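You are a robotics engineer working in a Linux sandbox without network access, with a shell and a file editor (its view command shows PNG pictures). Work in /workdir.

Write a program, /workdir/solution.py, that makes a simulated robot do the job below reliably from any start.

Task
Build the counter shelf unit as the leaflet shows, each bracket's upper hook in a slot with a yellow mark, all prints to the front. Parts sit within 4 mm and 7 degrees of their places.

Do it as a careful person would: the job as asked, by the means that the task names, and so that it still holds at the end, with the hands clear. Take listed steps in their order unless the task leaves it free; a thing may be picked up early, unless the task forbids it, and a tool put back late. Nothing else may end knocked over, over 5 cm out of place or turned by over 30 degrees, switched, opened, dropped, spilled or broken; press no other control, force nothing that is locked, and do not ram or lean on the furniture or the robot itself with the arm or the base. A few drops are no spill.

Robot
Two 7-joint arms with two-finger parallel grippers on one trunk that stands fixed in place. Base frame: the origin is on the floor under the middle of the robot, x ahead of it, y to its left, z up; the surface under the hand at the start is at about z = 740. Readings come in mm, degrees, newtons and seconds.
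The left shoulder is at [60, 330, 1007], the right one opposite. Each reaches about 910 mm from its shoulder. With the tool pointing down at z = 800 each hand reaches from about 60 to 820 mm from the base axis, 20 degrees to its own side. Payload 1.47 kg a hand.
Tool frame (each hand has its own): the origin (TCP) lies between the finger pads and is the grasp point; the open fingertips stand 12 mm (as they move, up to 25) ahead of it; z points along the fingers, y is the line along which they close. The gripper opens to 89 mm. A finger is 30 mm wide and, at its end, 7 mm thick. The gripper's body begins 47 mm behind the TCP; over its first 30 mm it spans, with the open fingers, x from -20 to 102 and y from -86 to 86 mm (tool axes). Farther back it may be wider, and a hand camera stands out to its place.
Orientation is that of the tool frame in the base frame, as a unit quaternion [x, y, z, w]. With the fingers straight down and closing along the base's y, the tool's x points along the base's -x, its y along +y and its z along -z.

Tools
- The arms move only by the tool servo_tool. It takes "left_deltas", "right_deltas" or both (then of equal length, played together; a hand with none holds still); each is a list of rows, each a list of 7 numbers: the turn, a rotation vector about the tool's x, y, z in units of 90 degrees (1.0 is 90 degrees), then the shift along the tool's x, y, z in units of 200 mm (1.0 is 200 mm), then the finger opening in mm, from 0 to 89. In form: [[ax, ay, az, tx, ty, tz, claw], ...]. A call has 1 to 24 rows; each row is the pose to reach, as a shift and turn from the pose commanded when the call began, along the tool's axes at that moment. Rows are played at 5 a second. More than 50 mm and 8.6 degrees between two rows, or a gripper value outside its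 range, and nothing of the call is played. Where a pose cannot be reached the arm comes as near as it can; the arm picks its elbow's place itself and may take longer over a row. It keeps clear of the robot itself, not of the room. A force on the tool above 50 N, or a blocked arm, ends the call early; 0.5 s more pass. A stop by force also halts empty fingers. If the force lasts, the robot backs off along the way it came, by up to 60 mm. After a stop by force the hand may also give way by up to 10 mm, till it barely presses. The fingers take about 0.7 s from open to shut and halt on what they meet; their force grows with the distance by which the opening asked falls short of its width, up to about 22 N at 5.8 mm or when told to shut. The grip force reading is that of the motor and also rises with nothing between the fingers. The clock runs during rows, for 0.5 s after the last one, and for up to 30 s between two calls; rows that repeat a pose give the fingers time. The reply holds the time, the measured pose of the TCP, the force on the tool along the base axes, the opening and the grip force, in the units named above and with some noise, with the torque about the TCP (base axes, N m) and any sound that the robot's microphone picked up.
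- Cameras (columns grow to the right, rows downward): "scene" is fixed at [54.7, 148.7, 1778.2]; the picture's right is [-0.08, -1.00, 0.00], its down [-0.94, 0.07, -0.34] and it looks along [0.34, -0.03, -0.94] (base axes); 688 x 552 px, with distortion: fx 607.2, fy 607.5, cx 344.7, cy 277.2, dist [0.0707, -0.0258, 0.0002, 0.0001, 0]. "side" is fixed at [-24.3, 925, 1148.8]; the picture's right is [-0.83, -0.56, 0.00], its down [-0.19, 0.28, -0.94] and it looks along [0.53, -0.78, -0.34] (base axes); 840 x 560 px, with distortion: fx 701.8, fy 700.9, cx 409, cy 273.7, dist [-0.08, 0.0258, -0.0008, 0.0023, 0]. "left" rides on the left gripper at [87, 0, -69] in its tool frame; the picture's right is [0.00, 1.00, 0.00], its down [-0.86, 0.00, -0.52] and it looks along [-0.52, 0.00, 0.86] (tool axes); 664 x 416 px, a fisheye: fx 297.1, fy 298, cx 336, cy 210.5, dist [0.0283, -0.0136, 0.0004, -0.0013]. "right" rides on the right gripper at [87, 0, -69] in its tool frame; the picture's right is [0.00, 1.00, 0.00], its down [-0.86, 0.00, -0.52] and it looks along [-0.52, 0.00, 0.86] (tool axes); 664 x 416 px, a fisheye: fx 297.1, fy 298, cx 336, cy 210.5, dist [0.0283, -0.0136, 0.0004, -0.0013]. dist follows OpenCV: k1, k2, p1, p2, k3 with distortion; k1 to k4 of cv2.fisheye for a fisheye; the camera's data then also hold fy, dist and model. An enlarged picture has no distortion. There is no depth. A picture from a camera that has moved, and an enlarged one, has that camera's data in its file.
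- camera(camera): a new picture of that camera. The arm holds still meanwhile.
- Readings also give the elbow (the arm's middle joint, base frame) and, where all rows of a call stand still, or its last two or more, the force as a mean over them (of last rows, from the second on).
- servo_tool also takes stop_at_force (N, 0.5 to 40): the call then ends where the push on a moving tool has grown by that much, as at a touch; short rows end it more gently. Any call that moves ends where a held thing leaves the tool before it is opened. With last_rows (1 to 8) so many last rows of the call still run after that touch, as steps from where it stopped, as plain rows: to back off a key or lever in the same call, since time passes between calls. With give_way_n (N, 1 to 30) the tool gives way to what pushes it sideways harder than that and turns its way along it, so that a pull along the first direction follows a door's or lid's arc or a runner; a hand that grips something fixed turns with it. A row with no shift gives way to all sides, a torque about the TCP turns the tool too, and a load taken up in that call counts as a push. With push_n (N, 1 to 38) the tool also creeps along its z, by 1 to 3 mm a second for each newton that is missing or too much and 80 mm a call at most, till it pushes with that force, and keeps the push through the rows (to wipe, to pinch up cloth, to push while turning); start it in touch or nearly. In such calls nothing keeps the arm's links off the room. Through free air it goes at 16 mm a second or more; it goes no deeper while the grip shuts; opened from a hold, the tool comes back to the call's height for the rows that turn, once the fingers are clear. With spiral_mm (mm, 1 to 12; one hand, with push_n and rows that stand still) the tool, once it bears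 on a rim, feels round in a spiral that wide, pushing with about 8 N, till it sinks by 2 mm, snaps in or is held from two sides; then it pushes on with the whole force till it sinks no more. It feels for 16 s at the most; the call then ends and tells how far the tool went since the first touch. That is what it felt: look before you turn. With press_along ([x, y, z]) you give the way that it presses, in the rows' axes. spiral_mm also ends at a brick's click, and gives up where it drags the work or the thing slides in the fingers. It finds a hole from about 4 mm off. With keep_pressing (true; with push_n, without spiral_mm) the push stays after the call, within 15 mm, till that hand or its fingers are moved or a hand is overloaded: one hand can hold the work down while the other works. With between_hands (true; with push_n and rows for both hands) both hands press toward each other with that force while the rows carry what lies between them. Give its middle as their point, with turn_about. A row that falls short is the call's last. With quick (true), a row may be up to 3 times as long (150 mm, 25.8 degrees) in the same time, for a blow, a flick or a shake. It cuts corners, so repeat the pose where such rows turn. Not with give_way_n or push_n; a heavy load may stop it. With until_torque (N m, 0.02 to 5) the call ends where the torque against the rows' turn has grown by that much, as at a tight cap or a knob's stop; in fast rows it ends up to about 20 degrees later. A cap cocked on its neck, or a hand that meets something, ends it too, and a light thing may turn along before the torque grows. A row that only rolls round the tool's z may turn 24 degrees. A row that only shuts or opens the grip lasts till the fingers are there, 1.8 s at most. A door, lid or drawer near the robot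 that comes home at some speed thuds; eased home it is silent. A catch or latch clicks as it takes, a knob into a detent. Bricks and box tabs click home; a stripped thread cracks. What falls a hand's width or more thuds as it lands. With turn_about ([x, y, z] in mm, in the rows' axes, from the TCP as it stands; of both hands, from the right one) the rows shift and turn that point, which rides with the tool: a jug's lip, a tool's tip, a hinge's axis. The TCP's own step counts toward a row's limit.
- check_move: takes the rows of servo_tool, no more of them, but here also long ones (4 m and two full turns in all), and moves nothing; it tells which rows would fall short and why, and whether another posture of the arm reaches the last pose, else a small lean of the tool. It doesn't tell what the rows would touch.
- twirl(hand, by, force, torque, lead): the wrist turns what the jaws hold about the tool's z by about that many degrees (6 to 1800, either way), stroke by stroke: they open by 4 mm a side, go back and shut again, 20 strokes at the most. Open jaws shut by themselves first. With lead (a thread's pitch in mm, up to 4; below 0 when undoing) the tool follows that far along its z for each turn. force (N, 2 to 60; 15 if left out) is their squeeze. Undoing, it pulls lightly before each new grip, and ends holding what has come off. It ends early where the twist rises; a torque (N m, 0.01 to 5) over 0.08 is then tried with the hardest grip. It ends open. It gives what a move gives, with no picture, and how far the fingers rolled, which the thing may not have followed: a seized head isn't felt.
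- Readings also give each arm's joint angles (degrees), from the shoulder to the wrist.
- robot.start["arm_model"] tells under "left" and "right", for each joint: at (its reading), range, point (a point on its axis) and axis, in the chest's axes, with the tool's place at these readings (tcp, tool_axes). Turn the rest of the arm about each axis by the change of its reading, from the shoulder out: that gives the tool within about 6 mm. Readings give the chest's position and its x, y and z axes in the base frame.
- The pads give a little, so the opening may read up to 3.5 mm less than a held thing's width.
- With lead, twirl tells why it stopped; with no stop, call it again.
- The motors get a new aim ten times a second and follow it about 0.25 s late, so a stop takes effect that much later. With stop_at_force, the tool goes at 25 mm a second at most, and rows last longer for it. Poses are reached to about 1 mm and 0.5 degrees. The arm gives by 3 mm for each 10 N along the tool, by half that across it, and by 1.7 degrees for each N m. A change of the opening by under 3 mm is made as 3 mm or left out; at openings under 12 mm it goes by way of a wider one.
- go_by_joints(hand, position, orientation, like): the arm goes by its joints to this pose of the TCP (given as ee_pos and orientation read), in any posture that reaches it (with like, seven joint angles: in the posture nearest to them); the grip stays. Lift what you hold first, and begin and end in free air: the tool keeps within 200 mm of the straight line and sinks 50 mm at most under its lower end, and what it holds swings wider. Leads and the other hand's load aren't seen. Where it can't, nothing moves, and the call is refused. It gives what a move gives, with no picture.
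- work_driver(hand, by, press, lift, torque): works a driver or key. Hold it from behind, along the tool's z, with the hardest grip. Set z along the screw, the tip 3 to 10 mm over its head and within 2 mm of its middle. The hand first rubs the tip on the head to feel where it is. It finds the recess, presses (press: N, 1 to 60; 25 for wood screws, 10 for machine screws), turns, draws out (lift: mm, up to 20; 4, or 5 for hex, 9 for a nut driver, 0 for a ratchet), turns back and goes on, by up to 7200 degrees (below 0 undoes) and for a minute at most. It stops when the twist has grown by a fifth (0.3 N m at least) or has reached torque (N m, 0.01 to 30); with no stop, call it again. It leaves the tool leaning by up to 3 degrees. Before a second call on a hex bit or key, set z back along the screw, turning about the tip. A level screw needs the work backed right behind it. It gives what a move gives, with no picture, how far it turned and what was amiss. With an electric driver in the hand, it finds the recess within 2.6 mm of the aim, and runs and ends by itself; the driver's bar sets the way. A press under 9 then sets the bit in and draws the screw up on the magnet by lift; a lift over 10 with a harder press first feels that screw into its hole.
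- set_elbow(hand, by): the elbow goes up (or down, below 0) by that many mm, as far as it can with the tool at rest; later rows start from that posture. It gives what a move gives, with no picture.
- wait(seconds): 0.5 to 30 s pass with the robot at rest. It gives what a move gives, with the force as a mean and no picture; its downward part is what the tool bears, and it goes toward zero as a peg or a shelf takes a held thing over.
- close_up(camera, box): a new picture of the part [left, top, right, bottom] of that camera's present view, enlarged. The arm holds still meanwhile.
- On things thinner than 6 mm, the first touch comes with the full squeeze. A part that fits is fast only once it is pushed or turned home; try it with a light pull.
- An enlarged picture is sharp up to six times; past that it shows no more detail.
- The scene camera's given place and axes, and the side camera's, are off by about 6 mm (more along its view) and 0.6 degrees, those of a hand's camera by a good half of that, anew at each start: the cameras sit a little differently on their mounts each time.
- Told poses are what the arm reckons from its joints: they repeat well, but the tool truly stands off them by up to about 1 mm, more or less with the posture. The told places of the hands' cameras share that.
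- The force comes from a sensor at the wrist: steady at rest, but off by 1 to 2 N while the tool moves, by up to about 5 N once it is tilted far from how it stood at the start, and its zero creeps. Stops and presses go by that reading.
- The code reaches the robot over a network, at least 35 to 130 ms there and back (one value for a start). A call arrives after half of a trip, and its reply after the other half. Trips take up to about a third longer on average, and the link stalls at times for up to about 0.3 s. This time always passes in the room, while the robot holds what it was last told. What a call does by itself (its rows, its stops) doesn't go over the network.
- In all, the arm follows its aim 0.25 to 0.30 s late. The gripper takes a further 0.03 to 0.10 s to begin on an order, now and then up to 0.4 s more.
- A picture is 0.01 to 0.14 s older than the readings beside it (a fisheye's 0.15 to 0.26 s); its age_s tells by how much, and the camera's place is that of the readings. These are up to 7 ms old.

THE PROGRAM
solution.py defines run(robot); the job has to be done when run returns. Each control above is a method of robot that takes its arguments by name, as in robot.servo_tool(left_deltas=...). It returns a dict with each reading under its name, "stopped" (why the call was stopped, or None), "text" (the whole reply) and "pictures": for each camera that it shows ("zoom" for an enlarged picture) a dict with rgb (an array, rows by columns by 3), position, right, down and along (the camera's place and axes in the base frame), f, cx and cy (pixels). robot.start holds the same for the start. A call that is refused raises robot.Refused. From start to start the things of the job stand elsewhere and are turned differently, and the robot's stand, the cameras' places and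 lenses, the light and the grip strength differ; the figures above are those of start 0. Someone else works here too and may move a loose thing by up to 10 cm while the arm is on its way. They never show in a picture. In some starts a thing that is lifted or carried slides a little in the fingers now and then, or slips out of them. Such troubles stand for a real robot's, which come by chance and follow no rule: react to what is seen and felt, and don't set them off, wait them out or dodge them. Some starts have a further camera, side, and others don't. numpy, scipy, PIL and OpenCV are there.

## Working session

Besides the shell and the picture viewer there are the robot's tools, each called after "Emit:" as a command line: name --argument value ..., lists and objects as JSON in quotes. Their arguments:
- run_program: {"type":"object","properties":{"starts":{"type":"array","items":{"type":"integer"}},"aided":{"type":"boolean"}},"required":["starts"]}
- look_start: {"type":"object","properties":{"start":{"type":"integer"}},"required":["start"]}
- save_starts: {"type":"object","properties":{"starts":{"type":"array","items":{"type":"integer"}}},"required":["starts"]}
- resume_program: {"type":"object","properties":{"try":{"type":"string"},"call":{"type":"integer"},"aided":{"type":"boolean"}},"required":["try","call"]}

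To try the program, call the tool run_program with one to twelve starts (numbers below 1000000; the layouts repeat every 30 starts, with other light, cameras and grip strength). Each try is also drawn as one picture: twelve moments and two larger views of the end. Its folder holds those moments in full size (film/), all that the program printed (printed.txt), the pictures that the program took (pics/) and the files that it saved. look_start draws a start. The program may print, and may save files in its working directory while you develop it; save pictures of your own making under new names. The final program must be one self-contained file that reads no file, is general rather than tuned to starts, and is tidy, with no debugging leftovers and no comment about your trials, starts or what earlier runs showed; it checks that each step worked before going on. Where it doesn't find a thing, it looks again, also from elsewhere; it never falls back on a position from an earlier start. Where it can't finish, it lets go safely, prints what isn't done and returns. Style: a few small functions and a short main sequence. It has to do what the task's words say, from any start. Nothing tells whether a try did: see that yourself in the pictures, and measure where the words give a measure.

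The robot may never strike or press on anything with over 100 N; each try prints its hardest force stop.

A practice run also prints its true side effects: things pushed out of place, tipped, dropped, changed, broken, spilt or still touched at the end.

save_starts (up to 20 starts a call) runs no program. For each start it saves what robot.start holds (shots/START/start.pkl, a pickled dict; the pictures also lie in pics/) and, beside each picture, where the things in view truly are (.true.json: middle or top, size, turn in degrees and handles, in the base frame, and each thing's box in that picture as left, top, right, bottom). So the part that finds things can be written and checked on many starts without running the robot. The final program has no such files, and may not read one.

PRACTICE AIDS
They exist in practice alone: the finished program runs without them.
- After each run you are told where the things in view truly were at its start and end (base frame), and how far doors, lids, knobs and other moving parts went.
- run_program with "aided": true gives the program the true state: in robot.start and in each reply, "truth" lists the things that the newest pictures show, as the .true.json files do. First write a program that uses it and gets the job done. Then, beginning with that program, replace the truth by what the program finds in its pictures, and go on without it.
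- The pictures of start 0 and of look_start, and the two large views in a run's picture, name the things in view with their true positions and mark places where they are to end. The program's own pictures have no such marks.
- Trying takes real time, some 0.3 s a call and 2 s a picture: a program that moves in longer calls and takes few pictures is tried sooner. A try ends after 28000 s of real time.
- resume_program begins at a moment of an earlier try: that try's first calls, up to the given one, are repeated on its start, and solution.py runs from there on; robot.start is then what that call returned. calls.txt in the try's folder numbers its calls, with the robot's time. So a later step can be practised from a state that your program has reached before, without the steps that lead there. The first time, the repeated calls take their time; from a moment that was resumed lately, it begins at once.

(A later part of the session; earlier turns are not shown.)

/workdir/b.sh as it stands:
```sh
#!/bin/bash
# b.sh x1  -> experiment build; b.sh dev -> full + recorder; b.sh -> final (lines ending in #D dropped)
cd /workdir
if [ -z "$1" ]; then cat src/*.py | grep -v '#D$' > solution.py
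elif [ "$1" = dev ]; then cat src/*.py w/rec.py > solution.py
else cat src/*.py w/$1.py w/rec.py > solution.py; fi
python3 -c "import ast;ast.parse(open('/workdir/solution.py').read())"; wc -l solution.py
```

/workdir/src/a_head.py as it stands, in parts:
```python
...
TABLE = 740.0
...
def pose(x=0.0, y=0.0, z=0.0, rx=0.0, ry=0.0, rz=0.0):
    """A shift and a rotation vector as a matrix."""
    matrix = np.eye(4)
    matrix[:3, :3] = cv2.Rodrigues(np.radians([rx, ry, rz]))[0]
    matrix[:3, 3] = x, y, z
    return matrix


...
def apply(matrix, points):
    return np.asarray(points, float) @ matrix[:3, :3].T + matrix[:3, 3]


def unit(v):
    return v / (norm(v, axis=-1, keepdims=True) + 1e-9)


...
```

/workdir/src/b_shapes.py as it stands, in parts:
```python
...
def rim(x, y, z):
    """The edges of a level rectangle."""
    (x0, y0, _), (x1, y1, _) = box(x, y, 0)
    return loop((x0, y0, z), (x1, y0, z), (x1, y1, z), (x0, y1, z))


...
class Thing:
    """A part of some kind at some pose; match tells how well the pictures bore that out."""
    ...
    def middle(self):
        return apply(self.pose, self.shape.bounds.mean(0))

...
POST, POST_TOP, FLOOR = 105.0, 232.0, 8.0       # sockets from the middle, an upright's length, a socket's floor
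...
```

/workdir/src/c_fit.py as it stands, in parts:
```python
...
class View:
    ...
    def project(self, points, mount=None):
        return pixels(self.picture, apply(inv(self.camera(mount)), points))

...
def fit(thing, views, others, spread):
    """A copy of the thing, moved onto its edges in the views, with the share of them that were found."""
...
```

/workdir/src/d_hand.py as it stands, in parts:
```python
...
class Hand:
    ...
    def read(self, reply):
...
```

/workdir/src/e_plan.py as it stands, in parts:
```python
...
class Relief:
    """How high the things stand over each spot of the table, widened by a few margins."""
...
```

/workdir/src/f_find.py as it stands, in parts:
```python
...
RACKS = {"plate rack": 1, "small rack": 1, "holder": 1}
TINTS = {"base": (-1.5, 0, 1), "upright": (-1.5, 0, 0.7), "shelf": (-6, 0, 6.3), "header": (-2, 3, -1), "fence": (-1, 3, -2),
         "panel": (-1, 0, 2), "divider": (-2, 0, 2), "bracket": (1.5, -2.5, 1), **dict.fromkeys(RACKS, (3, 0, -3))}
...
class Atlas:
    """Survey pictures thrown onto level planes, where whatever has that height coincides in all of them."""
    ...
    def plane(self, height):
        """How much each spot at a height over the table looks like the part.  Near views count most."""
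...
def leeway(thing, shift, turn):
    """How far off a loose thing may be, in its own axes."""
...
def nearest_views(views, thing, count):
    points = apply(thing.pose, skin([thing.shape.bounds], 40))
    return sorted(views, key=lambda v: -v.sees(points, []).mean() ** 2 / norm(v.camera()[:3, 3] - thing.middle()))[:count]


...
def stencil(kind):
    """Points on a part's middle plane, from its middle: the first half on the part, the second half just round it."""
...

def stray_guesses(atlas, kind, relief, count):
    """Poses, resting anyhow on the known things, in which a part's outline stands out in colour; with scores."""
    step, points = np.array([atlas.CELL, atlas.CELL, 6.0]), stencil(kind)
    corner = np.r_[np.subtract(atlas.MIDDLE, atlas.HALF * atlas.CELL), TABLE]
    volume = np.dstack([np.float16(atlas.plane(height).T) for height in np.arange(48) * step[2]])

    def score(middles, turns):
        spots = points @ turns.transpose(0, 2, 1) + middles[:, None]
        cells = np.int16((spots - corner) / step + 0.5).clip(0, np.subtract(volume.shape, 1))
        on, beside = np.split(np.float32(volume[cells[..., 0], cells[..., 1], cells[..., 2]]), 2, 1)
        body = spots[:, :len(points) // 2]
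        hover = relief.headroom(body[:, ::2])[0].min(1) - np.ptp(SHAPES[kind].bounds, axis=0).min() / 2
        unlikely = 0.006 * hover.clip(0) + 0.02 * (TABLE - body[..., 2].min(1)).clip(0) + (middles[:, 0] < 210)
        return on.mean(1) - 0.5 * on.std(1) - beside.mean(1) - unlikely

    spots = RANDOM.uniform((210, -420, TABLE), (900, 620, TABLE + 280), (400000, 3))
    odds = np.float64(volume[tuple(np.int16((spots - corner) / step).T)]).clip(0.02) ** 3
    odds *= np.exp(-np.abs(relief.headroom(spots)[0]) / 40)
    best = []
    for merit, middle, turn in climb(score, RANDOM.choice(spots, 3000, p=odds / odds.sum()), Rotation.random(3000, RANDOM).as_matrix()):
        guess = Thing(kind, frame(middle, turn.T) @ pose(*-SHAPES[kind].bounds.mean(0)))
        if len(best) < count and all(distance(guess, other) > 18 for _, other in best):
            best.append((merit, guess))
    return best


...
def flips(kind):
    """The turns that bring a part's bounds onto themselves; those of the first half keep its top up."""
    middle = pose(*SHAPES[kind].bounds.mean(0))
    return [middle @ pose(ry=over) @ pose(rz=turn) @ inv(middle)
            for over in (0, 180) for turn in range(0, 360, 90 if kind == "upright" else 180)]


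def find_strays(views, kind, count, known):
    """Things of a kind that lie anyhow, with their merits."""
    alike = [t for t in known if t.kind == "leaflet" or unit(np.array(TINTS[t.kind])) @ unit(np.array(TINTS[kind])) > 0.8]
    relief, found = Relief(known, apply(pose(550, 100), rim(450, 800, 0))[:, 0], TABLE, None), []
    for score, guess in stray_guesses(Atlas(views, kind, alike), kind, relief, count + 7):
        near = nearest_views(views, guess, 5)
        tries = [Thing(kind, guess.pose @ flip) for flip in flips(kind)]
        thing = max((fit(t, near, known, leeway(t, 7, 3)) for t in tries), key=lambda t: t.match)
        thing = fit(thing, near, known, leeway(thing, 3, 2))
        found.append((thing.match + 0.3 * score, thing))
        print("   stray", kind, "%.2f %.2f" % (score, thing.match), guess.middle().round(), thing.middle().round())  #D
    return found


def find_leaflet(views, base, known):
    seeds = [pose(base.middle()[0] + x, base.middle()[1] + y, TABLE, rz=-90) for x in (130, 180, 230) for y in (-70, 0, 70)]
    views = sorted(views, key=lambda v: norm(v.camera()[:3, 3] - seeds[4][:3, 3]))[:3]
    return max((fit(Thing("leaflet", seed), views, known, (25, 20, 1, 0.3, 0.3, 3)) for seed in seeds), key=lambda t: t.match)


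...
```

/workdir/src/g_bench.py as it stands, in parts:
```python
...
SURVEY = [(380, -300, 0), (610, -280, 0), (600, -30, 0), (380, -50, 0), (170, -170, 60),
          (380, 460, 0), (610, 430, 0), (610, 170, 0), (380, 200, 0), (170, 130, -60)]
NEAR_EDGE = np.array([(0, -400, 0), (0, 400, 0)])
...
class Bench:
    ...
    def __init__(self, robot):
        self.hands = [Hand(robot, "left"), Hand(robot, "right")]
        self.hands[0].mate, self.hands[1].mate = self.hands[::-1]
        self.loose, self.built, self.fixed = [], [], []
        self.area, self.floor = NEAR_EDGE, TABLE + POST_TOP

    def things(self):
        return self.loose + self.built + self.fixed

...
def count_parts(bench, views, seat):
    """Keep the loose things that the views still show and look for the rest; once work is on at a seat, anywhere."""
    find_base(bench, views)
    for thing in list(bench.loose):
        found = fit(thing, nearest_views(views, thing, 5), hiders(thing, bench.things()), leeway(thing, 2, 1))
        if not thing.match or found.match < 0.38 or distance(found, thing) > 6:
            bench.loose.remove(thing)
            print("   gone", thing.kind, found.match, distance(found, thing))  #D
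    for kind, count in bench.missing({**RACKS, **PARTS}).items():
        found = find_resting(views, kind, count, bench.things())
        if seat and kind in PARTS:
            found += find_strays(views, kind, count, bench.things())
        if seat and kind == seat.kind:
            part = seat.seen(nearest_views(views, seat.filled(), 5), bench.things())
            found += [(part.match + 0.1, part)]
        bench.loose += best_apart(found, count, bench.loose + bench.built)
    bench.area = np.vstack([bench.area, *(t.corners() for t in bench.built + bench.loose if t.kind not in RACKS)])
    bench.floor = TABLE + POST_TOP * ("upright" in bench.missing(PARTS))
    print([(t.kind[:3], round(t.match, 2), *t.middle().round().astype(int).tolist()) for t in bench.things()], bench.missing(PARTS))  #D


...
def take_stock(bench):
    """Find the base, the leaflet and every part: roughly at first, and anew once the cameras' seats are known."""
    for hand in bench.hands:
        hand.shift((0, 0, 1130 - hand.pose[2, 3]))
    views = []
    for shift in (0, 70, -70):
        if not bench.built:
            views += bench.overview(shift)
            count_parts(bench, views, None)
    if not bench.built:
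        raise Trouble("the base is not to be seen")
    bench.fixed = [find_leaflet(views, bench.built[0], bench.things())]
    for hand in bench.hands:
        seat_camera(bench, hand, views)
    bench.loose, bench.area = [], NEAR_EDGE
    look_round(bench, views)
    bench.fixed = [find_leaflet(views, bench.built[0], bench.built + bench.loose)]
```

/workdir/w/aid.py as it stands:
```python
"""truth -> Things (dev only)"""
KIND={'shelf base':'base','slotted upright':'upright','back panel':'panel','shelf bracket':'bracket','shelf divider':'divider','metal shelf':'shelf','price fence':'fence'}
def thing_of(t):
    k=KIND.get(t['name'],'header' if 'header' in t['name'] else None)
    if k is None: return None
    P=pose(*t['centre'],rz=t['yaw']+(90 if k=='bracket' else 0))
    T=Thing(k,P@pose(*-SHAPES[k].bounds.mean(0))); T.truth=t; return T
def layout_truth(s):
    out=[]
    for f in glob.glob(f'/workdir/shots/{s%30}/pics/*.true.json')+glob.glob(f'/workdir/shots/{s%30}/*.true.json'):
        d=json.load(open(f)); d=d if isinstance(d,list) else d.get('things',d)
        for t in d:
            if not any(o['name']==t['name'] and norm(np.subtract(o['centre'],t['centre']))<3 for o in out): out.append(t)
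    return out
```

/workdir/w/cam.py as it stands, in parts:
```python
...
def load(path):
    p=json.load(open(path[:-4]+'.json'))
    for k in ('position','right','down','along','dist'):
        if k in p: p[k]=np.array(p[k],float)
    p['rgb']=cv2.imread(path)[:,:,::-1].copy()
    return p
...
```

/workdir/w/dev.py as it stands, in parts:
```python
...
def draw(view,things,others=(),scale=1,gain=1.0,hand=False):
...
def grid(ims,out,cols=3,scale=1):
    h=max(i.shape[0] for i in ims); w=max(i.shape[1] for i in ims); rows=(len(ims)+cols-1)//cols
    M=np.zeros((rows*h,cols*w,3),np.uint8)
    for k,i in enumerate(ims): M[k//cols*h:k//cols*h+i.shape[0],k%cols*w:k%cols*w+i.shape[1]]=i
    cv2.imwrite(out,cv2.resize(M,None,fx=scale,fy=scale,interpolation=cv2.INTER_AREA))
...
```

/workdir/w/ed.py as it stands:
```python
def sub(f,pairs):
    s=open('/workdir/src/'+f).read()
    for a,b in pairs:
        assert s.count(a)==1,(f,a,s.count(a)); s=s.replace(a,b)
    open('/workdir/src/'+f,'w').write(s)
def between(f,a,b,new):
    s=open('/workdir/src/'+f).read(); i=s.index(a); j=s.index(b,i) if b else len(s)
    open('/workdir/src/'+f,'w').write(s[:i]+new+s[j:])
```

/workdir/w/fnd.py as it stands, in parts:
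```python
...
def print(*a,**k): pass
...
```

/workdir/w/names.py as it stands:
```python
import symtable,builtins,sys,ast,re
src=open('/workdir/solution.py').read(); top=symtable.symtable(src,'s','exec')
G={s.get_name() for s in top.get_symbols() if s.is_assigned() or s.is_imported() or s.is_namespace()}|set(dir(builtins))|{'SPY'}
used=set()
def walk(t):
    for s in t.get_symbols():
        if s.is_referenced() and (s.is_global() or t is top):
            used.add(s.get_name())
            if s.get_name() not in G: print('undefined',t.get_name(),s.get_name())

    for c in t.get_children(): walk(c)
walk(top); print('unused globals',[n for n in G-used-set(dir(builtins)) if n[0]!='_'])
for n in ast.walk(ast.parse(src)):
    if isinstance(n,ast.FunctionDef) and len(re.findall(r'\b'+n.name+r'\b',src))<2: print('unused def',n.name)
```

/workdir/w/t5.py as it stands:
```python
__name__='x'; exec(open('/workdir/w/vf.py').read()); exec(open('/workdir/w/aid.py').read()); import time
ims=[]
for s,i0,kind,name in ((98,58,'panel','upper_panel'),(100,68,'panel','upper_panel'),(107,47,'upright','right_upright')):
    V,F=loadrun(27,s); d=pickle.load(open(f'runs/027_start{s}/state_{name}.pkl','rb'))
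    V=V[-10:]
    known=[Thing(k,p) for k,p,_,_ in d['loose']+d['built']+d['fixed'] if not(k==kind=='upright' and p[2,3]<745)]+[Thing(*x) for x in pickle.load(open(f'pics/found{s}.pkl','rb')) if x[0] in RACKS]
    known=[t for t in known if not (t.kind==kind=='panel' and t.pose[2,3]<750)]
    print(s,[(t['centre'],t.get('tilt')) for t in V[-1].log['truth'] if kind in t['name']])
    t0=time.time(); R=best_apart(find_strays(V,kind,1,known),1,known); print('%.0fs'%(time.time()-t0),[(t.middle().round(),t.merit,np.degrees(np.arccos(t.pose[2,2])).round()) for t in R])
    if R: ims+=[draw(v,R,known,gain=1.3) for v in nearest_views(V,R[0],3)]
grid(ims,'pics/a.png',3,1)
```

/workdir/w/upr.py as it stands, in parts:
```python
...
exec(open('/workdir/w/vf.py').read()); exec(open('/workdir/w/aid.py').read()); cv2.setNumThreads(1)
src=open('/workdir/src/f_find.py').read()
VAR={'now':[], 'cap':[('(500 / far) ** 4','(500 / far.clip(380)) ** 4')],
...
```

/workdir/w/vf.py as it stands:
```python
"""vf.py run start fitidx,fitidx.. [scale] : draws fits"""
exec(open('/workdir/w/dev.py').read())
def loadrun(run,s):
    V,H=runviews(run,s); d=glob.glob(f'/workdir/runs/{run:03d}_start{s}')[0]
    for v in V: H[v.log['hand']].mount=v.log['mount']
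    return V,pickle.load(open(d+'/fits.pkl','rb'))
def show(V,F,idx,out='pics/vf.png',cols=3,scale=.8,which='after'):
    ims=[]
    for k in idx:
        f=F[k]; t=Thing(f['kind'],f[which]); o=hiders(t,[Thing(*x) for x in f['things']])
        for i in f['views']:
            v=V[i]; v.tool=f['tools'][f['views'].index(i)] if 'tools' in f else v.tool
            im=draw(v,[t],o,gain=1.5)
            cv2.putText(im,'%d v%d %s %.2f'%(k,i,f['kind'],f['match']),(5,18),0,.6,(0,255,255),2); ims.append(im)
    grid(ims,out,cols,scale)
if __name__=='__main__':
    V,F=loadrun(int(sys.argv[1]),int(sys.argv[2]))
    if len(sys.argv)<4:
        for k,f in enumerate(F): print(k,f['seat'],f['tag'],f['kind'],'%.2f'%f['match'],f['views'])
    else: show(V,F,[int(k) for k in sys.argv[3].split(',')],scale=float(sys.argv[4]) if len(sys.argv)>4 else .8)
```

View /workdir/pics/a.png

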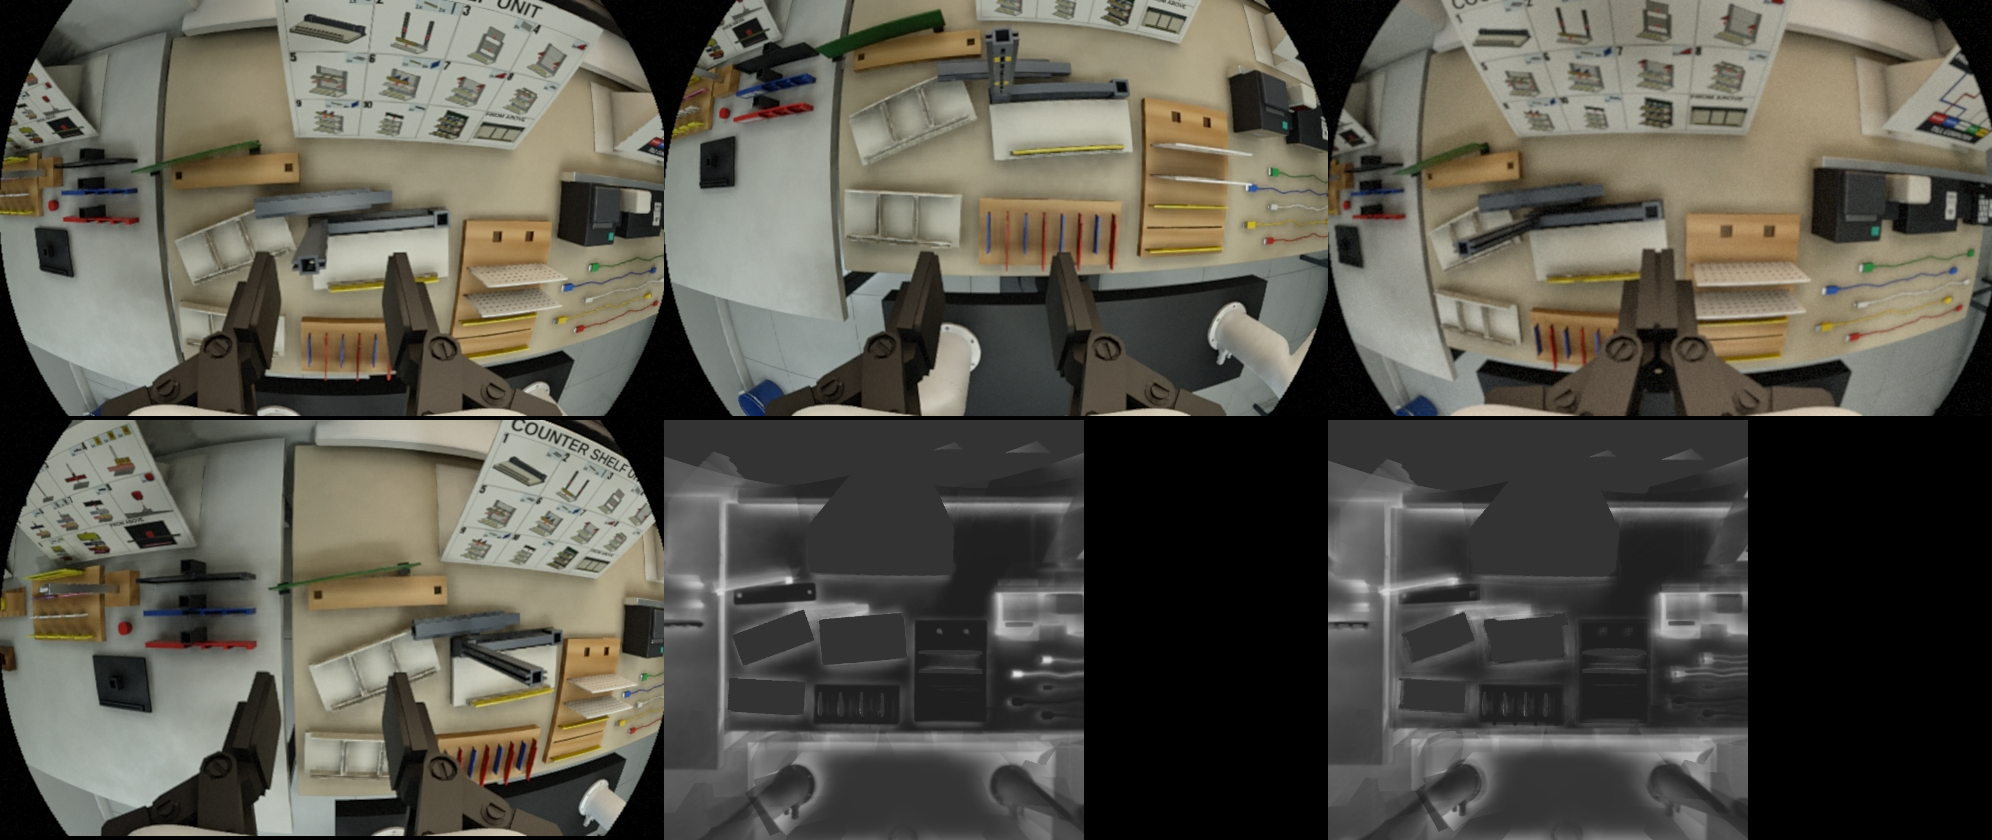

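```bash
cd /workdir && cat > /tmp/e1.py <<'E'
exec(open('/workdir/w/ed.py').read())
sub('f_find.py',[('''def stray_guesses(atlas, kind, relief, count):
    """Poses, resting anyhow on the known things, in which a part's outline stands out in colour; with scores."""
    step, points = np.array([atlas.CELL, atlas.CELL, 6.0]), stencil(kind)
    corner = np.r_[np.subtract(atlas.MIDDLE, atlas.HALF * atlas.CELL), TABLE]
    volume = np.dstack([np.float16(atlas.plane(height).T) for height in np.arange(48) * step[2]])
''','''def stray_guesses(atlas, earlier, kind, relief, count):
    """Poses, resting anyhow on the known things, in which a part's colour is new since the earlier atlas; with scores."""
    step, points = np.array([atlas.CELL, atlas.CELL, 6.0]), stencil(kind)
    corner = np.r_[np.subtract(atlas.MIDDLE, atlas.HALF * atlas.CELL), TABLE]
    volume = np.dstack([np.float16(atlas.plane(h) - earlier.plane(h).clip(0)).T for h in np.arange(48) * step[2]])
'''),
('''def find_strays(views, kind, count, known):
    """Things of a kind that lie anyhow, with their merits."""
    alike = [t for t in known if t.kind == "leaflet" or unit(np.array(TINTS[t.kind])) @ unit(np.array(TINTS[kind])) > 0.8]
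    relief, found = Relief(known, apply(pose(550, 100), rim(450, 800, 0))[:, 0], TABLE, None), []
    for score, guess in stray_guesses(Atlas(views, kind, alike), kind, relief, count + 7):
''','''def find_strays(views, kind, count, known, outset):
    """Things of a kind that lie anyhow, with their merits.  The outset is the views and things from before the work."""
    def atlas(views, things):
        tint = unit(np.array(TINTS[kind]))
        return Atlas(views, kind, [t for t in things if t.kind == "leaflet" or unit(np.array(TINTS[t.kind])) @ tint > 0.7])

    relief, found = Relief(known, apply(pose(550, 100), rim(450, 800, 0))[:, 0], TABLE, None), []
    for score, guess in stray_guesses(atlas(views, known), atlas(*outset), kind, relief, count + 7):
''')])
sub('g_bench.py',[('find_strays(views, kind, count, bench.things())','find_strays(views, kind, count, bench.things(), bench.outset)'),
('self.area, self.floor = NEAR_EDGE, TABLE + POST_TOP','self.area, self.floor, self.outset = NEAR_EDGE, TABLE + POST_TOP, None'),
('''    bench.fixed = [find_leaflet(views, bench.built[0], bench.built + bench.loose)]
''','''    bench.fixed = [find_leaflet(views, bench.built[0], bench.built + bench.loose)]
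    bench.outset = views[:len(SURVEY)], [Thing(t.kind, t.pose) for t in bench.things()]
''')])
E
python3 /tmp/e1.py; sed -i "s/    V=V\[-10:\]/    first=V[:10],[Thing(*x) for x in pickle.load(open(f'pics\/found{s}.pkl','rb'))]+[Thing(k,p) for k,p,_,_ in d['fixed']]; V=V[-10:]/; s/find_strays(V,kind,1,known)/find_strays(V,kind,1,known,first)/" w/t5.py; export OMP_NUM_THREADS=1 OPENBLAS_NUM_THREADS=1; python3 w/t5.py; cat /tmp/f0.txt
```

```text
98 [([482.0, 228.0, 778.0], 64), ([569.0, 56.0, 831.0], 0)]
   stray panel 0.30 0.40 [461. 232. 810.] [470. 231. 798.]
   stray panel 0.28 0.28 [478. 237. 818.] [482. 227. 823.]
   stray panel 0.27 0.78 [479. 233. 782.] [482. 229. 777.]
   stray panel 0.26 0.24 [474. 207. 845.] [473. 204. 847.]
   stray panel 0.26 0.24 [481. 192. 843.] [476. 194. 847.]
   stray panel 0.26 0.31 [461. 227. 807.] [464. 220. 806.]
   stray panel 0.25 0.24 [482. 166. 827.] [493. 162. 820.]
   stray panel 0.24 0.78 [480. 234. 780.] [482. 229. 777.]
32s [(array([482., 229., 777.]), np.float64(0.8579259122223271), np.float64(115.0))]
100 [([523.0, -98.0, 773.0], 105), ([550.0, 65.0, 831.0], 1)]
   stray panel 0.49 0.81 [ 525. -102.  781.] [523. -97. 772.]
   stray panel 0.47 0.81 [ 522. -100.  786.] [523. -97. 772.]
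   stray panel 0.46 0.81 [524. -98. 773.] [523. -97. 772.]
   stray panel 0.43 0.46 [ 531. -103.  792.] [526. -98. 786.]
   stray panel 0.41 0.81 [524. -97. 795.] [523. -97. 772.]
   stray panel 0.41 0.81 [514. -87. 792.] [523. -97. 772.]
   stray panel 0.40 0.79 [ 530. -111.  789.] [523. -97. 772.]
   stray panel 0.39 0.37 [520. -80. 794.] [517. -87. 786.]
28s [(array([523., -97., 772.]), np.float64(0.9560327144079367), np.float64(105.0))]
107 [([586.0, 220.0, 769.0], 80), ([542.0, 230.0, 864.0], 0)]
   stray upright 0.25 0.22 [657. 380. 897.] [645. 383. 899.]
   stray upright 0.24 0.32 [588. 183. 759.] [599. 182. 743.]
   stray upright 0.23 0.44 [583. 206. 771.] [586. 221. 775.]
   stray upright 0.23 0.31 [586. 192. 765.] [592. 184. 762.]
   stray upright 0.22 0.20 [557. 209. 975.] [557. 196. 973.]
   stray upright 0.22 0.27 [ 802. -198.  914.] [ 813. -201.  907.]
   stray upright 0.22 0.37 [585. 193. 769.] [588. 194. 772.]
   stray upright 0.22 0.36 [588. 224. 755.] [600. 221. 739.]
42s [(array([586., 221., 775.]), np.float64(0.5055612514796741), np.float64(100.0))]
12 20s ba0.74/1 pl0.91 sm0.93 ho0.75 sh0.74/2 pa0.88/2 fe0.83/2 di0.84/3 br0.67/3 he0.87 up0.74/1
5 19s ba0.73/1 pl0.83 sm0.86 ho0.75 sh0.73/1 pa0.75/2 fe0.70/0 di0.77/3 br0.65/3 he0.81 up0.62/1
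64 18s ba0.72/1 pl0.82 sm0.91 ho0.87 sh0.83/1 pa0.85/2 fe0.74/2 di0.80/2 br0.66/3 he0.87 up0.70/1
68 16s ba0.73/1 pl0.92 sm0.85 ho0.82 sh0.76/8 pa0.88/2 fe0.80/3 di0.75/2 br0.68/6 he0.84 up0.72/2
82 20s ba0.68/2 pl0.88 sm0.85 ho0.68 sh0.66/3 pa0.92/1 fe0.76/1 di0.84/3 br0.67/3 he0.72 up0.65/1
100 48s ba0.75/1 pl0.83 sm0.92 ho0.91 sh0.72/1 pa0.82/2 fe0.73/0 di0.85/4 br0.68/3 he0.76 up0.60/1
105 25s ba0.65/1 pl0.82 sm0.88 ho0.79 sh0.67/2 pa0.81/3 fe0.75/3 di0.79/3 br0.62/10!! he0.73 up0.65/1
114 26s ba0.65/1 pl0.84 sm0.87 ho0.68 sh0.67/1 pa0.84/1 fe0.75/0 di0.73/2 br0.59/5 he0.79 up0.69/1
```

```bash
cd /workdir && cat > w/t6.py <<'E'
__name__='x'; exec(open('/workdir/w/vf.py').read()); exec(open('/workdir/w/aid.py').read()); import time
s,kind,name=107,'upright','right_upright'
V,F=loadrun(27,s); d=pickle.load(open(f'runs/027_start{s}/state_{name}.pkl','rb'))
first=V[:10],[Thing(*x) for x in pickle.load(open(f'pics/found{s}.pkl','rb'))]+[Thing(k,p) for k,p,_,_ in d['fixed']]; V=V[-10:]
known=[Thing(k,p) for k,p,_,_ in d['loose']+d['built']+d['fixed'] if not(k==kind=='upright' and p[2,3]<745)]+[Thing(*x) for x in pickle.load(open(f'pics/found{s}.pkl','rb')) if x[0] in RACKS]
print([t for t in V[-1].log['truth'] if 'upright' in t['name']])
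tint = unit(np.array(TINTS[kind]))
at=lambda views,things:Atlas(views, kind, [t for t in things if t.kind == "leaflet" or unit(np.array(TINTS[t.kind])) @ tint > 0.7])
A,B=at(V,known),at(*first); ims=[]
for h in (15,30,45): ims.append(cv2.resize(cv2.cvtColor((np.clip((A.plane(h)-B.plane(h).clip(0)).T[::-1,::-1]*.8+.2,0,1)*255).astype(np.uint8),cv2.COLOR_GRAY2BGR),None,fx=1.5,fy=1.5))
best=None
for roll in range(0,360,30):
  for e in (1,-1):
    t=Thing('upright',pose(586,220,769)@pose(rz=2)@pose(rx=e*-80 if e>0 else 100)@pose(rz=roll)@pose(z=-116)); near=nearest_views(V,t,5)
    f=fit(t,near,known,leeway(t,4,3)); print(roll,e,'%.2f'%f.match,f.middle().round(),end=' | ')
    best=f if best is None or f.match>best.match else best
print(best.pose)
for v in near[:3]:
    im=draw(v,[best],known,gain=1.3,scale=3); c=(v.project(best.middle())*3).astype(int); ims.append(im[max(0,c[1]-200):c[1]+200,max(0,c[0]-315):c[0]+315])
grid(ims,'pics/a.png',3,1)
E
python3 w/t6.py
```

```text
[{'name': 'slotted upright', 'centre': [586.0, 220.0, 769.0], 'size': [34.0, 20.0, 232.0], 'yaw': -175.0, 'tilt': 80, 'foot_top_z': [740.0, 798.0]}, {'name': 'slotted upright', 'centre': [542.0, 230.0, 864.0], 'size': [34.0, 20.0, 232.0], 'yaw': -85.0, 'tilt': 0, 'foot_top_z': [748.0, 980.0]}]
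0 1 0.45 [585. 220. 771.] | 0 -1 0.43 [586. 220. 774.] | 30 1 0.44 [585. 220. 771.] | 30 -1 0.43 [587. 221. 775.] | 60 1 0.34 [586. 220. 768.] | 60 -1 0.35 [589. 222. 766.] | 90 1 0.30 [589. 221. 769.] | 90 -1 0.32 [595. 222. 771.] | 120 1 0.36 [588. 220. 773.] | 120 -1 0.33 [586. 221. 768.] | 150 1 0.46 [586. 220. 773.] | 150 -1 0.38 [586. 221. 772.] | 180 1 0.50 [585. 220. 771.] | 180 -1 0.38 [586. 220. 774.] | 210 1 0.51 [585. 220. 771.] | 210 -1 0.34 [585. 221. 770.] | 240 1 0.37 [585. 220. 769.] | 240 -1 0.33 [588. 222. 766.] | 270 1 0.29 [589. 221. 769.] | 270 -1 0.30 [584. 221. 767.] | 300 1 0.36 [585. 220. 772.] | 300 -1 0.28 [588. 221. 766.] | 330 1 0.41 [586. 220. 773.] | 330 -1 0.45 [585. 220. 772.] | [[ -0.99   0.08  -0.09 595.05]
 [ -0.1   -0.16   0.98 105.95]
 [  0.07   0.98   0.17 751.46]
 [  0.     0.     0.     1.  ]]
```

View /workdir/pics/a.png

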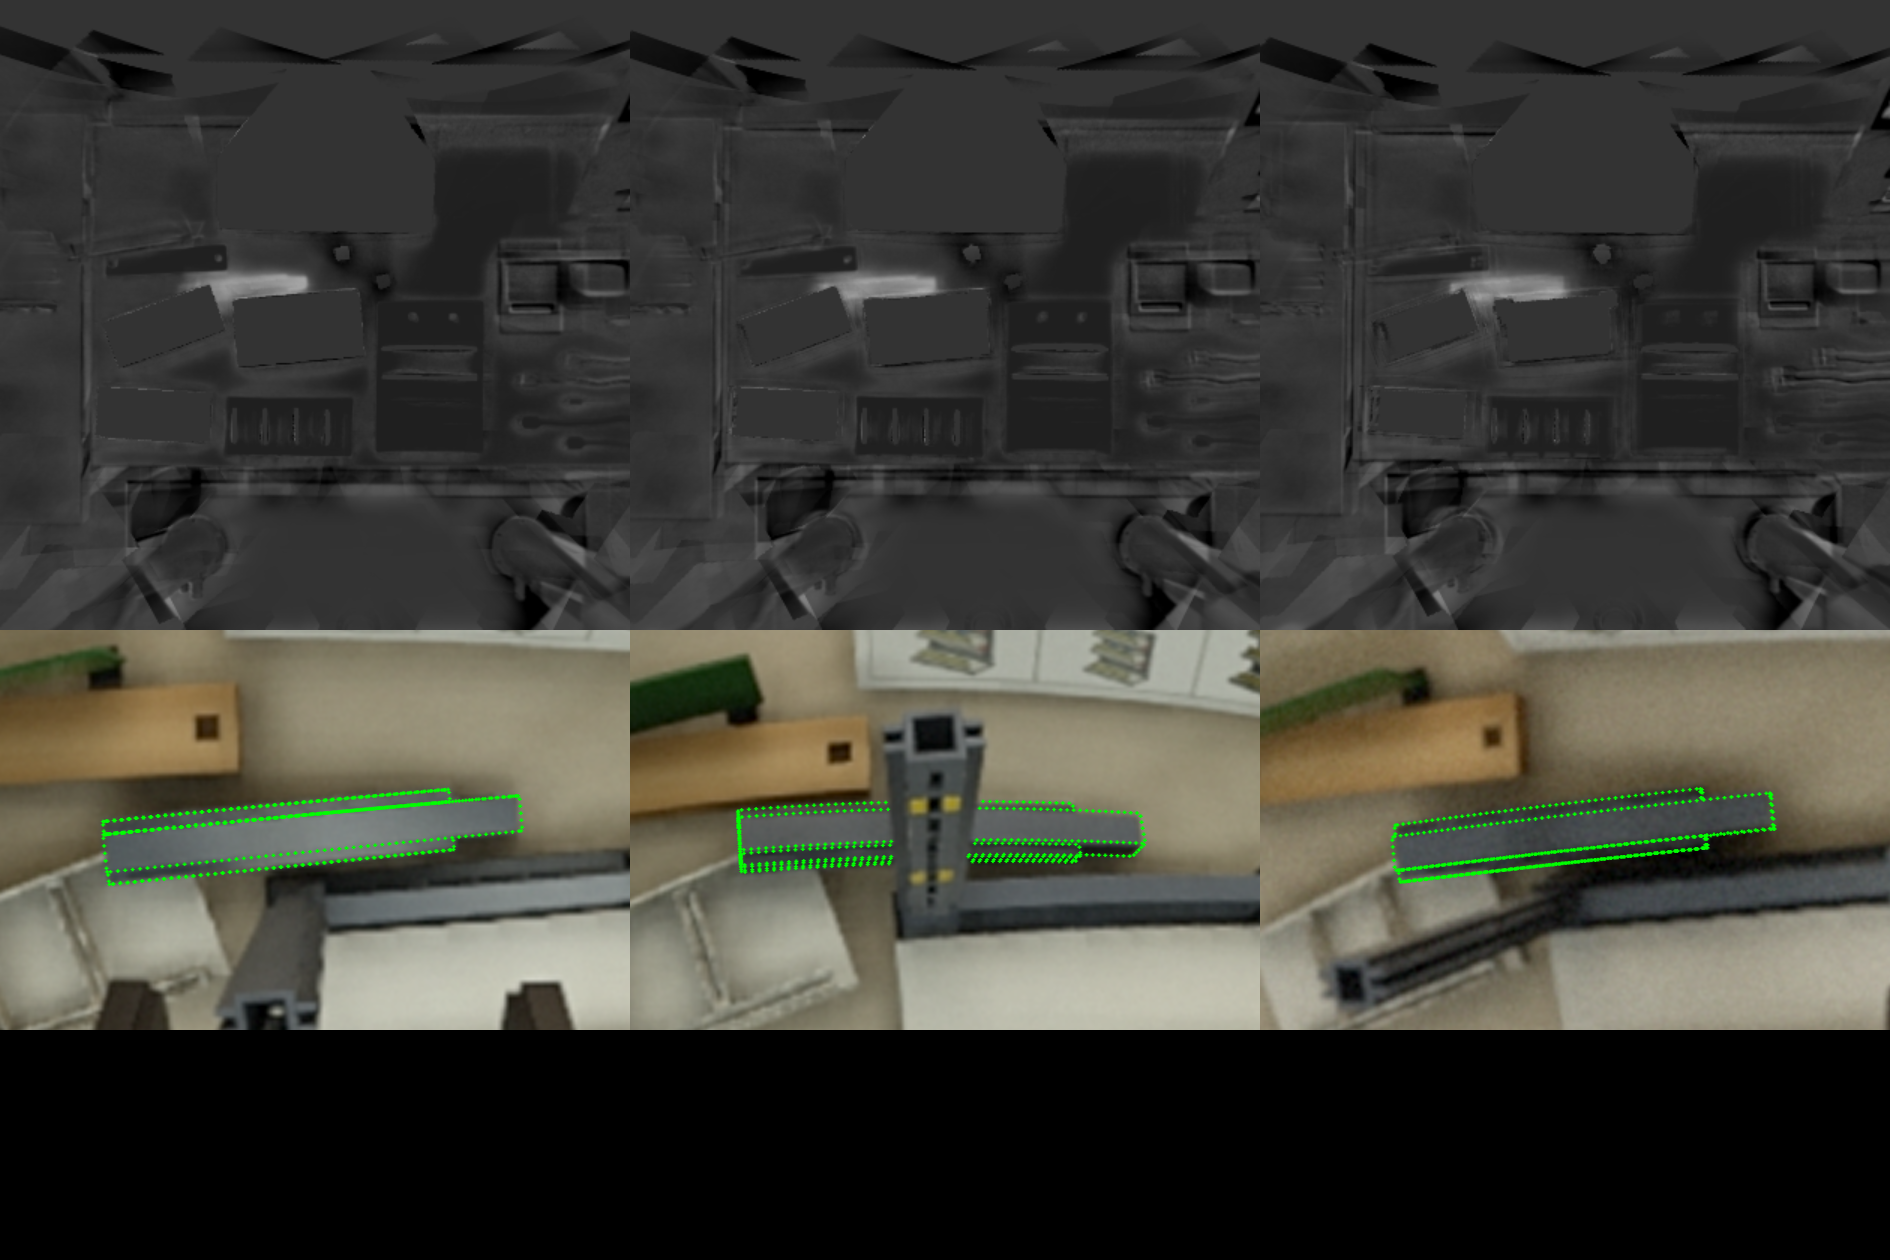

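```bash
cd /workdir && cat > /tmp/e1.py <<'E'
exec(open('/workdir/w/ed.py').read())
sub('f_find.py',[('- beside.mean(1) - unlikely','- 0.6 * beside.mean(1) - unlikely')])
E
python3 /tmp/e1.py; export OMP_NUM_THREADS=1 OPENBLAS_NUM_THREADS=1; python3 w/t5.py; ./b.sh dev
```

```text
98 [([482.0, 228.0, 778.0], 64), ([569.0, 56.0, 831.0], 0)]
   stray panel 0.32 0.43 [467. 227. 803.] [475. 230. 790.]
   stray panel 0.31 0.32 [484. 163. 837.] [501. 157. 847.]
   stray panel 0.30 0.31 [477. 213. 821.] [478. 207. 820.]
   stray panel 0.30 0.33 [476. 230. 805.] [471. 234. 807.]
   stray panel 0.30 0.28 [486. 185. 836.] [478. 180. 839.]
   stray panel 0.29 0.29 [480. 192. 843.] [482. 189. 838.]
   stray panel 0.29 0.40 [460. 232. 810.] [470. 231. 798.]
   stray panel 0.28 0.27 [475. 196. 835.] [466. 191. 834.]
37s [(array([475., 230., 790.]), np.float64(0.5264298066599284), np.float64(63.0))]
100 [([523.0, -98.0, 773.0], 105), ([550.0, 65.0, 831.0], 1)]
   stray panel 0.55 0.81 [524. -99. 782.] [523. -97. 772.]
   stray panel 0.54 0.81 [523. -95. 789.] [523. -97. 772.]
   stray panel 0.53 0.81 [ 527. -105.  787.] [523. -97. 772.]
   stray panel 0.52 0.81 [524. -98. 772.] [523. -97. 772.]
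   stray panel 0.51 0.81 [ 525. -104.  774.] [523. -97. 772.]
   stray panel 0.51 0.81 [ 532. -109.  787.] [523. -97. 772.]
   stray panel 0.50 0.81 [ 530. -106.  792.] [523. -97. 772.]
   stray panel 0.50 0.81 [517. -86. 784.] [523. -97. 772.]
27s [(array([523., -97., 772.]), np.float64(0.973886823647662), np.float64(105.0))]
107 [([586.0, 220.0, 769.0], 80), ([542.0, 230.0, 864.0], 0)]
   stray upright 0.33 0.46 [582. 224. 776.] [586. 219. 775.]
   stray upright 0.33 0.49 [586. 218. 754.] [586. 220. 772.]
   stray upright 0.32 0.51 [583. 215. 771.] [585. 220. 772.]
   stray upright 0.31 0.49 [583. 216. 779.] [586. 220. 772.]
   stray upright 0.31 0.49 [584. 230. 763.] [586. 220. 772.]
   stray upright 0.31 0.48 [585. 227. 764.] [586. 220. 772.]
   stray upright 0.30 0.28 [592. 182. 757.] [593. 183. 752.]
   stray upright 0.30 0.37 [585. 184. 760.] [590. 182. 769.]
44s [(array([585., 220., 772.]), np.float64(0.6065953080712106), np.float64(81.0))]
1816 solution.py
```

```bash
cd /workdir && cat > /tmp/e1.py <<'E'
exec(open('/workdir/w/ed.py').read())
sub('f_find.py',[('''        near = nearest_views(views, guess, 5)
        tries = [Thing(kind, guess.pose @ flip) for flip in flips(kind)]
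        thing = max((fit(t, near, known, leeway(t, 7, 3)) for t in tries), key=lambda t: t.match)
        thing = fit(thing, near, known, leeway(thing, 3, 2))
''','''        near, tries = nearest_views(views, guess, 5), [Thing(kind, guess.pose @ flip) for flip in flips(kind)]
        for shift in (7, 9, 7, 3):
            thing = max(tries + [fit(t, near, known, leeway(t, shift, 3)) for t in tries], key=lambda t: t.match)
            tries = [thing]
''')])
E
python3 /tmp/e1.py; export OMP_NUM_THREADS=1 OPENBLAS_NUM_THREADS=1; python3 w/t5.py; ./b.sh dev
```

```text
98 [([482.0, 228.0, 778.0], 64), ([569.0, 56.0, 831.0], 0)]
   stray panel 0.32 0.43 [467. 227. 803.] [475. 230. 790.]
   stray panel 0.31 0.38 [484. 163. 837.] [498. 135. 832.]
   stray panel 0.30 0.31 [477. 213. 821.] [478. 207. 820.]
   stray panel 0.30 0.37 [476. 230. 805.] [469. 232. 802.]
   stray panel 0.30 0.27 [486. 185. 836.] [478. 181. 837.]
   stray panel 0.29 0.29 [480. 192. 843.] [482. 189. 838.]
   stray panel 0.29 0.40 [460. 232. 810.] [470. 231. 798.]
   stray panel 0.28 0.28 [475. 196. 835.] [468. 199. 834.]
41s [(array([475., 230., 790.]), np.float64(0.526688253576789), np.float64(63.0))]
100 [([523.0, -98.0, 773.0], 105), ([550.0, 65.0, 831.0], 1)]
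   stray panel 0.49 0.46 [526. -97. 787.] [526. -98. 786.]
   stray panel 0.47 0.81 [525. -97. 773.] [523. -97. 772.]
   stray panel 0.45 0.81 [527. -98. 780.] [523. -97. 772.]
   stray panel 0.45 0.81 [ 530. -106.  783.] [523. -97. 772.]
   stray panel 0.44 0.81 [ 531. -101.  790.] [523. -97. 772.]
   stray panel 0.44 0.81 [524. -99. 781.] [523. -97. 772.]
   stray panel 0.44 0.40 [522. -99. 799.] [ 524. -102.  800.]
   stray panel 0.43 0.81 [ 535. -110.  793.] [523. -97. 772.]
31s [(array([523., -97., 772.]), np.float64(0.9491615335882266), np.float64(75.0))]
107 [([586.0, 220.0, 769.0], 80), ([542.0, 230.0, 864.0], 0)]
   stray upright 0.30 0.34 [591. 206. 755.] [600. 206. 740.]
   stray upright 0.29 0.51 [592. 222. 758.] [585. 220. 772.]
   stray upright 0.28 0.49 [583. 211. 771.] [586. 220. 772.]
   stray upright 0.28 0.49 [593. 205. 756.] [586. 220. 772.]
   stray upright 0.28 0.49 [587. 220. 773.] [586. 220. 772.]
   stray upright 0.28 0.49 [596. 212. 753.] [586. 220. 772.]
   stray upright 0.27 0.46 [583. 214. 775.] [586. 219. 775.]
   stray upright 0.27 0.30 [588. 217. 766.] [597. 217. 764.]
49s [(array([585., 220., 772.]), np.float64(0.598366047122825), np.float64(81.0))]
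1816 solution.py
```

```bash
cd /workdir && cat > /tmp/e1.py <<'E'
exec(open('/workdir/w/ed.py').read())
between('f_find.py','        near, tries = nearest_views(views, guess, 5)','        found.append((thing.match + 0.3','''        near = nearest_views(views, guess, 5)
        thing = best_fit(kind, [pose(z=-drop) @ guess.pose for drop in (0, 12, 24)], near, known)
        thing = best_fit(kind, [thing.pose @ flip for flip in flips(kind)], near, known)
''')
sub('f_find.py',[('''def find_strays(''','''def best_fit(kind, places, views, others):
    return max((fit(t, views, others, leeway(t, 7, 3)) for t in (Thing(kind, place) for place in places)), key=lambda t: t.match)


def find_strays(''')])
E
python3 /tmp/e1.py; export OMP_NUM_THREADS=1 OPENBLAS_NUM_THREADS=1; python3 w/t5.py; ./b.sh dev
```

```text
98 [([482.0, 228.0, 778.0], 64), ([569.0, 56.0, 831.0], 0)]
   stray panel 0.32 0.37 [467. 227. 803.] [469. 232. 802.]
   stray panel 0.31 0.31 [484. 163. 837.] [497. 135. 830.]
   stray panel 0.30 0.30 [477. 213. 821.] [479. 209. 810.]
   stray panel 0.30 0.32 [476. 230. 805.] [479. 232. 793.]
   stray panel 0.30 0.28 [486. 185. 836.] [478. 180. 839.]
   stray panel 0.29 0.29 [480. 192. 843.] [482. 189. 838.]
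   stray panel 0.29 0.40 [460. 232. 810.] [470. 231. 798.]
   stray panel 0.28 0.27 [475. 196. 835.] [466. 200. 842.]
37s []
100 [([523.0, -98.0, 773.0], 105), ([550.0, 65.0, 831.0], 1)]
   stray panel 0.50 0.81 [ 527. -103.  780.] [523. -97. 772.]
   stray panel 0.49 0.58 [ 532. -109.  788.] [ 531. -108.  769.]
   stray panel 0.48 0.81 [525. -97. 788.] [523. -97. 772.]
   stray panel 0.47 0.55 [ 532. -110.  780.] [ 534. -112.  768.]
   stray panel 0.46 0.57 [ 530. -108.  787.] [ 531. -108.  769.]
   stray panel 0.46 0.51 [523. -96. 779.] [521. -96. 755.]
   stray panel 0.46 0.46 [ 524. -101.  793.] [526. -98. 786.]
   stray panel 0.46 0.46 [526. -97. 799.] [526. -98. 786.]
28s [(array([523., -97., 772.]), np.float64(0.9588891350118297), np.float64(75.0))]
107 [([586.0, 220.0, 769.0], 80), ([542.0, 230.0, 864.0], 0)]
   stray upright 0.32 0.45 [587. 217. 764.] [586. 219. 775.]
   stray upright 0.31 0.37 [585. 197. 769.] [588. 194. 772.]
   stray upright 0.31 0.37 [594. 215. 754.] [600. 220. 739.]
   stray upright 0.30 0.36 [593. 221. 759.] [600. 223. 739.]
   stray upright 0.30 0.36 [595. 233. 754.] [600. 221. 739.]
   stray upright 0.30 0.32 [592. 193. 756.] [599. 181. 743.]
   stray upright 0.30 0.33 [591. 189. 760.] [600. 183. 741.]
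   stray upright 0.30 0.49 [581. 226. 776.] [586. 220. 772.]
46s [(array([586., 220., 772.]), np.float64(0.5758877113880679), np.float64(81.0))]
1819 solution.py
```

```bash
cd /workdir && cat > w/t6.py <<'E'
__name__='x'; exec(open('/workdir/w/vf.py').read()); exec(open('/workdir/w/aid.py').read()); import time
s,kind,name=98,'panel','upper_panel'
V,F=loadrun(27,s); d=pickle.load(open(f'runs/027_start{s}/state_{name}.pkl','rb'))
first=V[:10],[Thing(*x) for x in pickle.load(open(f'pics/found{s}.pkl','rb'))]+[Thing(k,p) for k,p,_,_ in d['fixed']]; V=V[-10:]
known=[Thing(k,p) for k,p,_,_ in d['loose']+d['built']+d['fixed'] if not(k==kind and p[2,3]<750)]+[Thing(*x) for x in pickle.load(open(f'pics/found{s}.pkl','rb')) if x[0] in RACKS]
tint = unit(np.array(TINTS[kind]))
at=lambda views,things:Atlas(views, kind, [t for t in things if t.kind == "leaflet" or unit(np.array(TINTS[t.kind])) @ tint > 0.7])
A,B=at(V,known),at(*first); ims=[]
for h in (20,45,70): ims.append(cv2.resize(cv2.cvtColor((np.clip((A.plane(h)-B.plane(h).clip(0)).T[::-1,::-1]*.8+.2,0,1)*255).astype(np.uint8),cv2.COLOR_GRAY2BGR),None,fx=3,fy=3)[400:900,250:880])
relief=Relief(known, apply(pose(550, 100), rim(450, 800, 0))[:, 0], TABLE, None)
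G=stray_guesses(A,B,kind,relief,4); near=nearest_views(V,G[0][1],5)
for v in near[:3]:
    im=draw(v,[G[0][1]],known,gain=1.3,scale=3); c=(v.project(G[0][1].middle())*3).astype(int); ims.append(im[max(0,c[1]-250):c[1]+250,max(0,c[0]-315):c[0]+315])
grid(ims,'pics/a.png',3,1)
E
python3 w/t6.py
```

```text
(no output)
```

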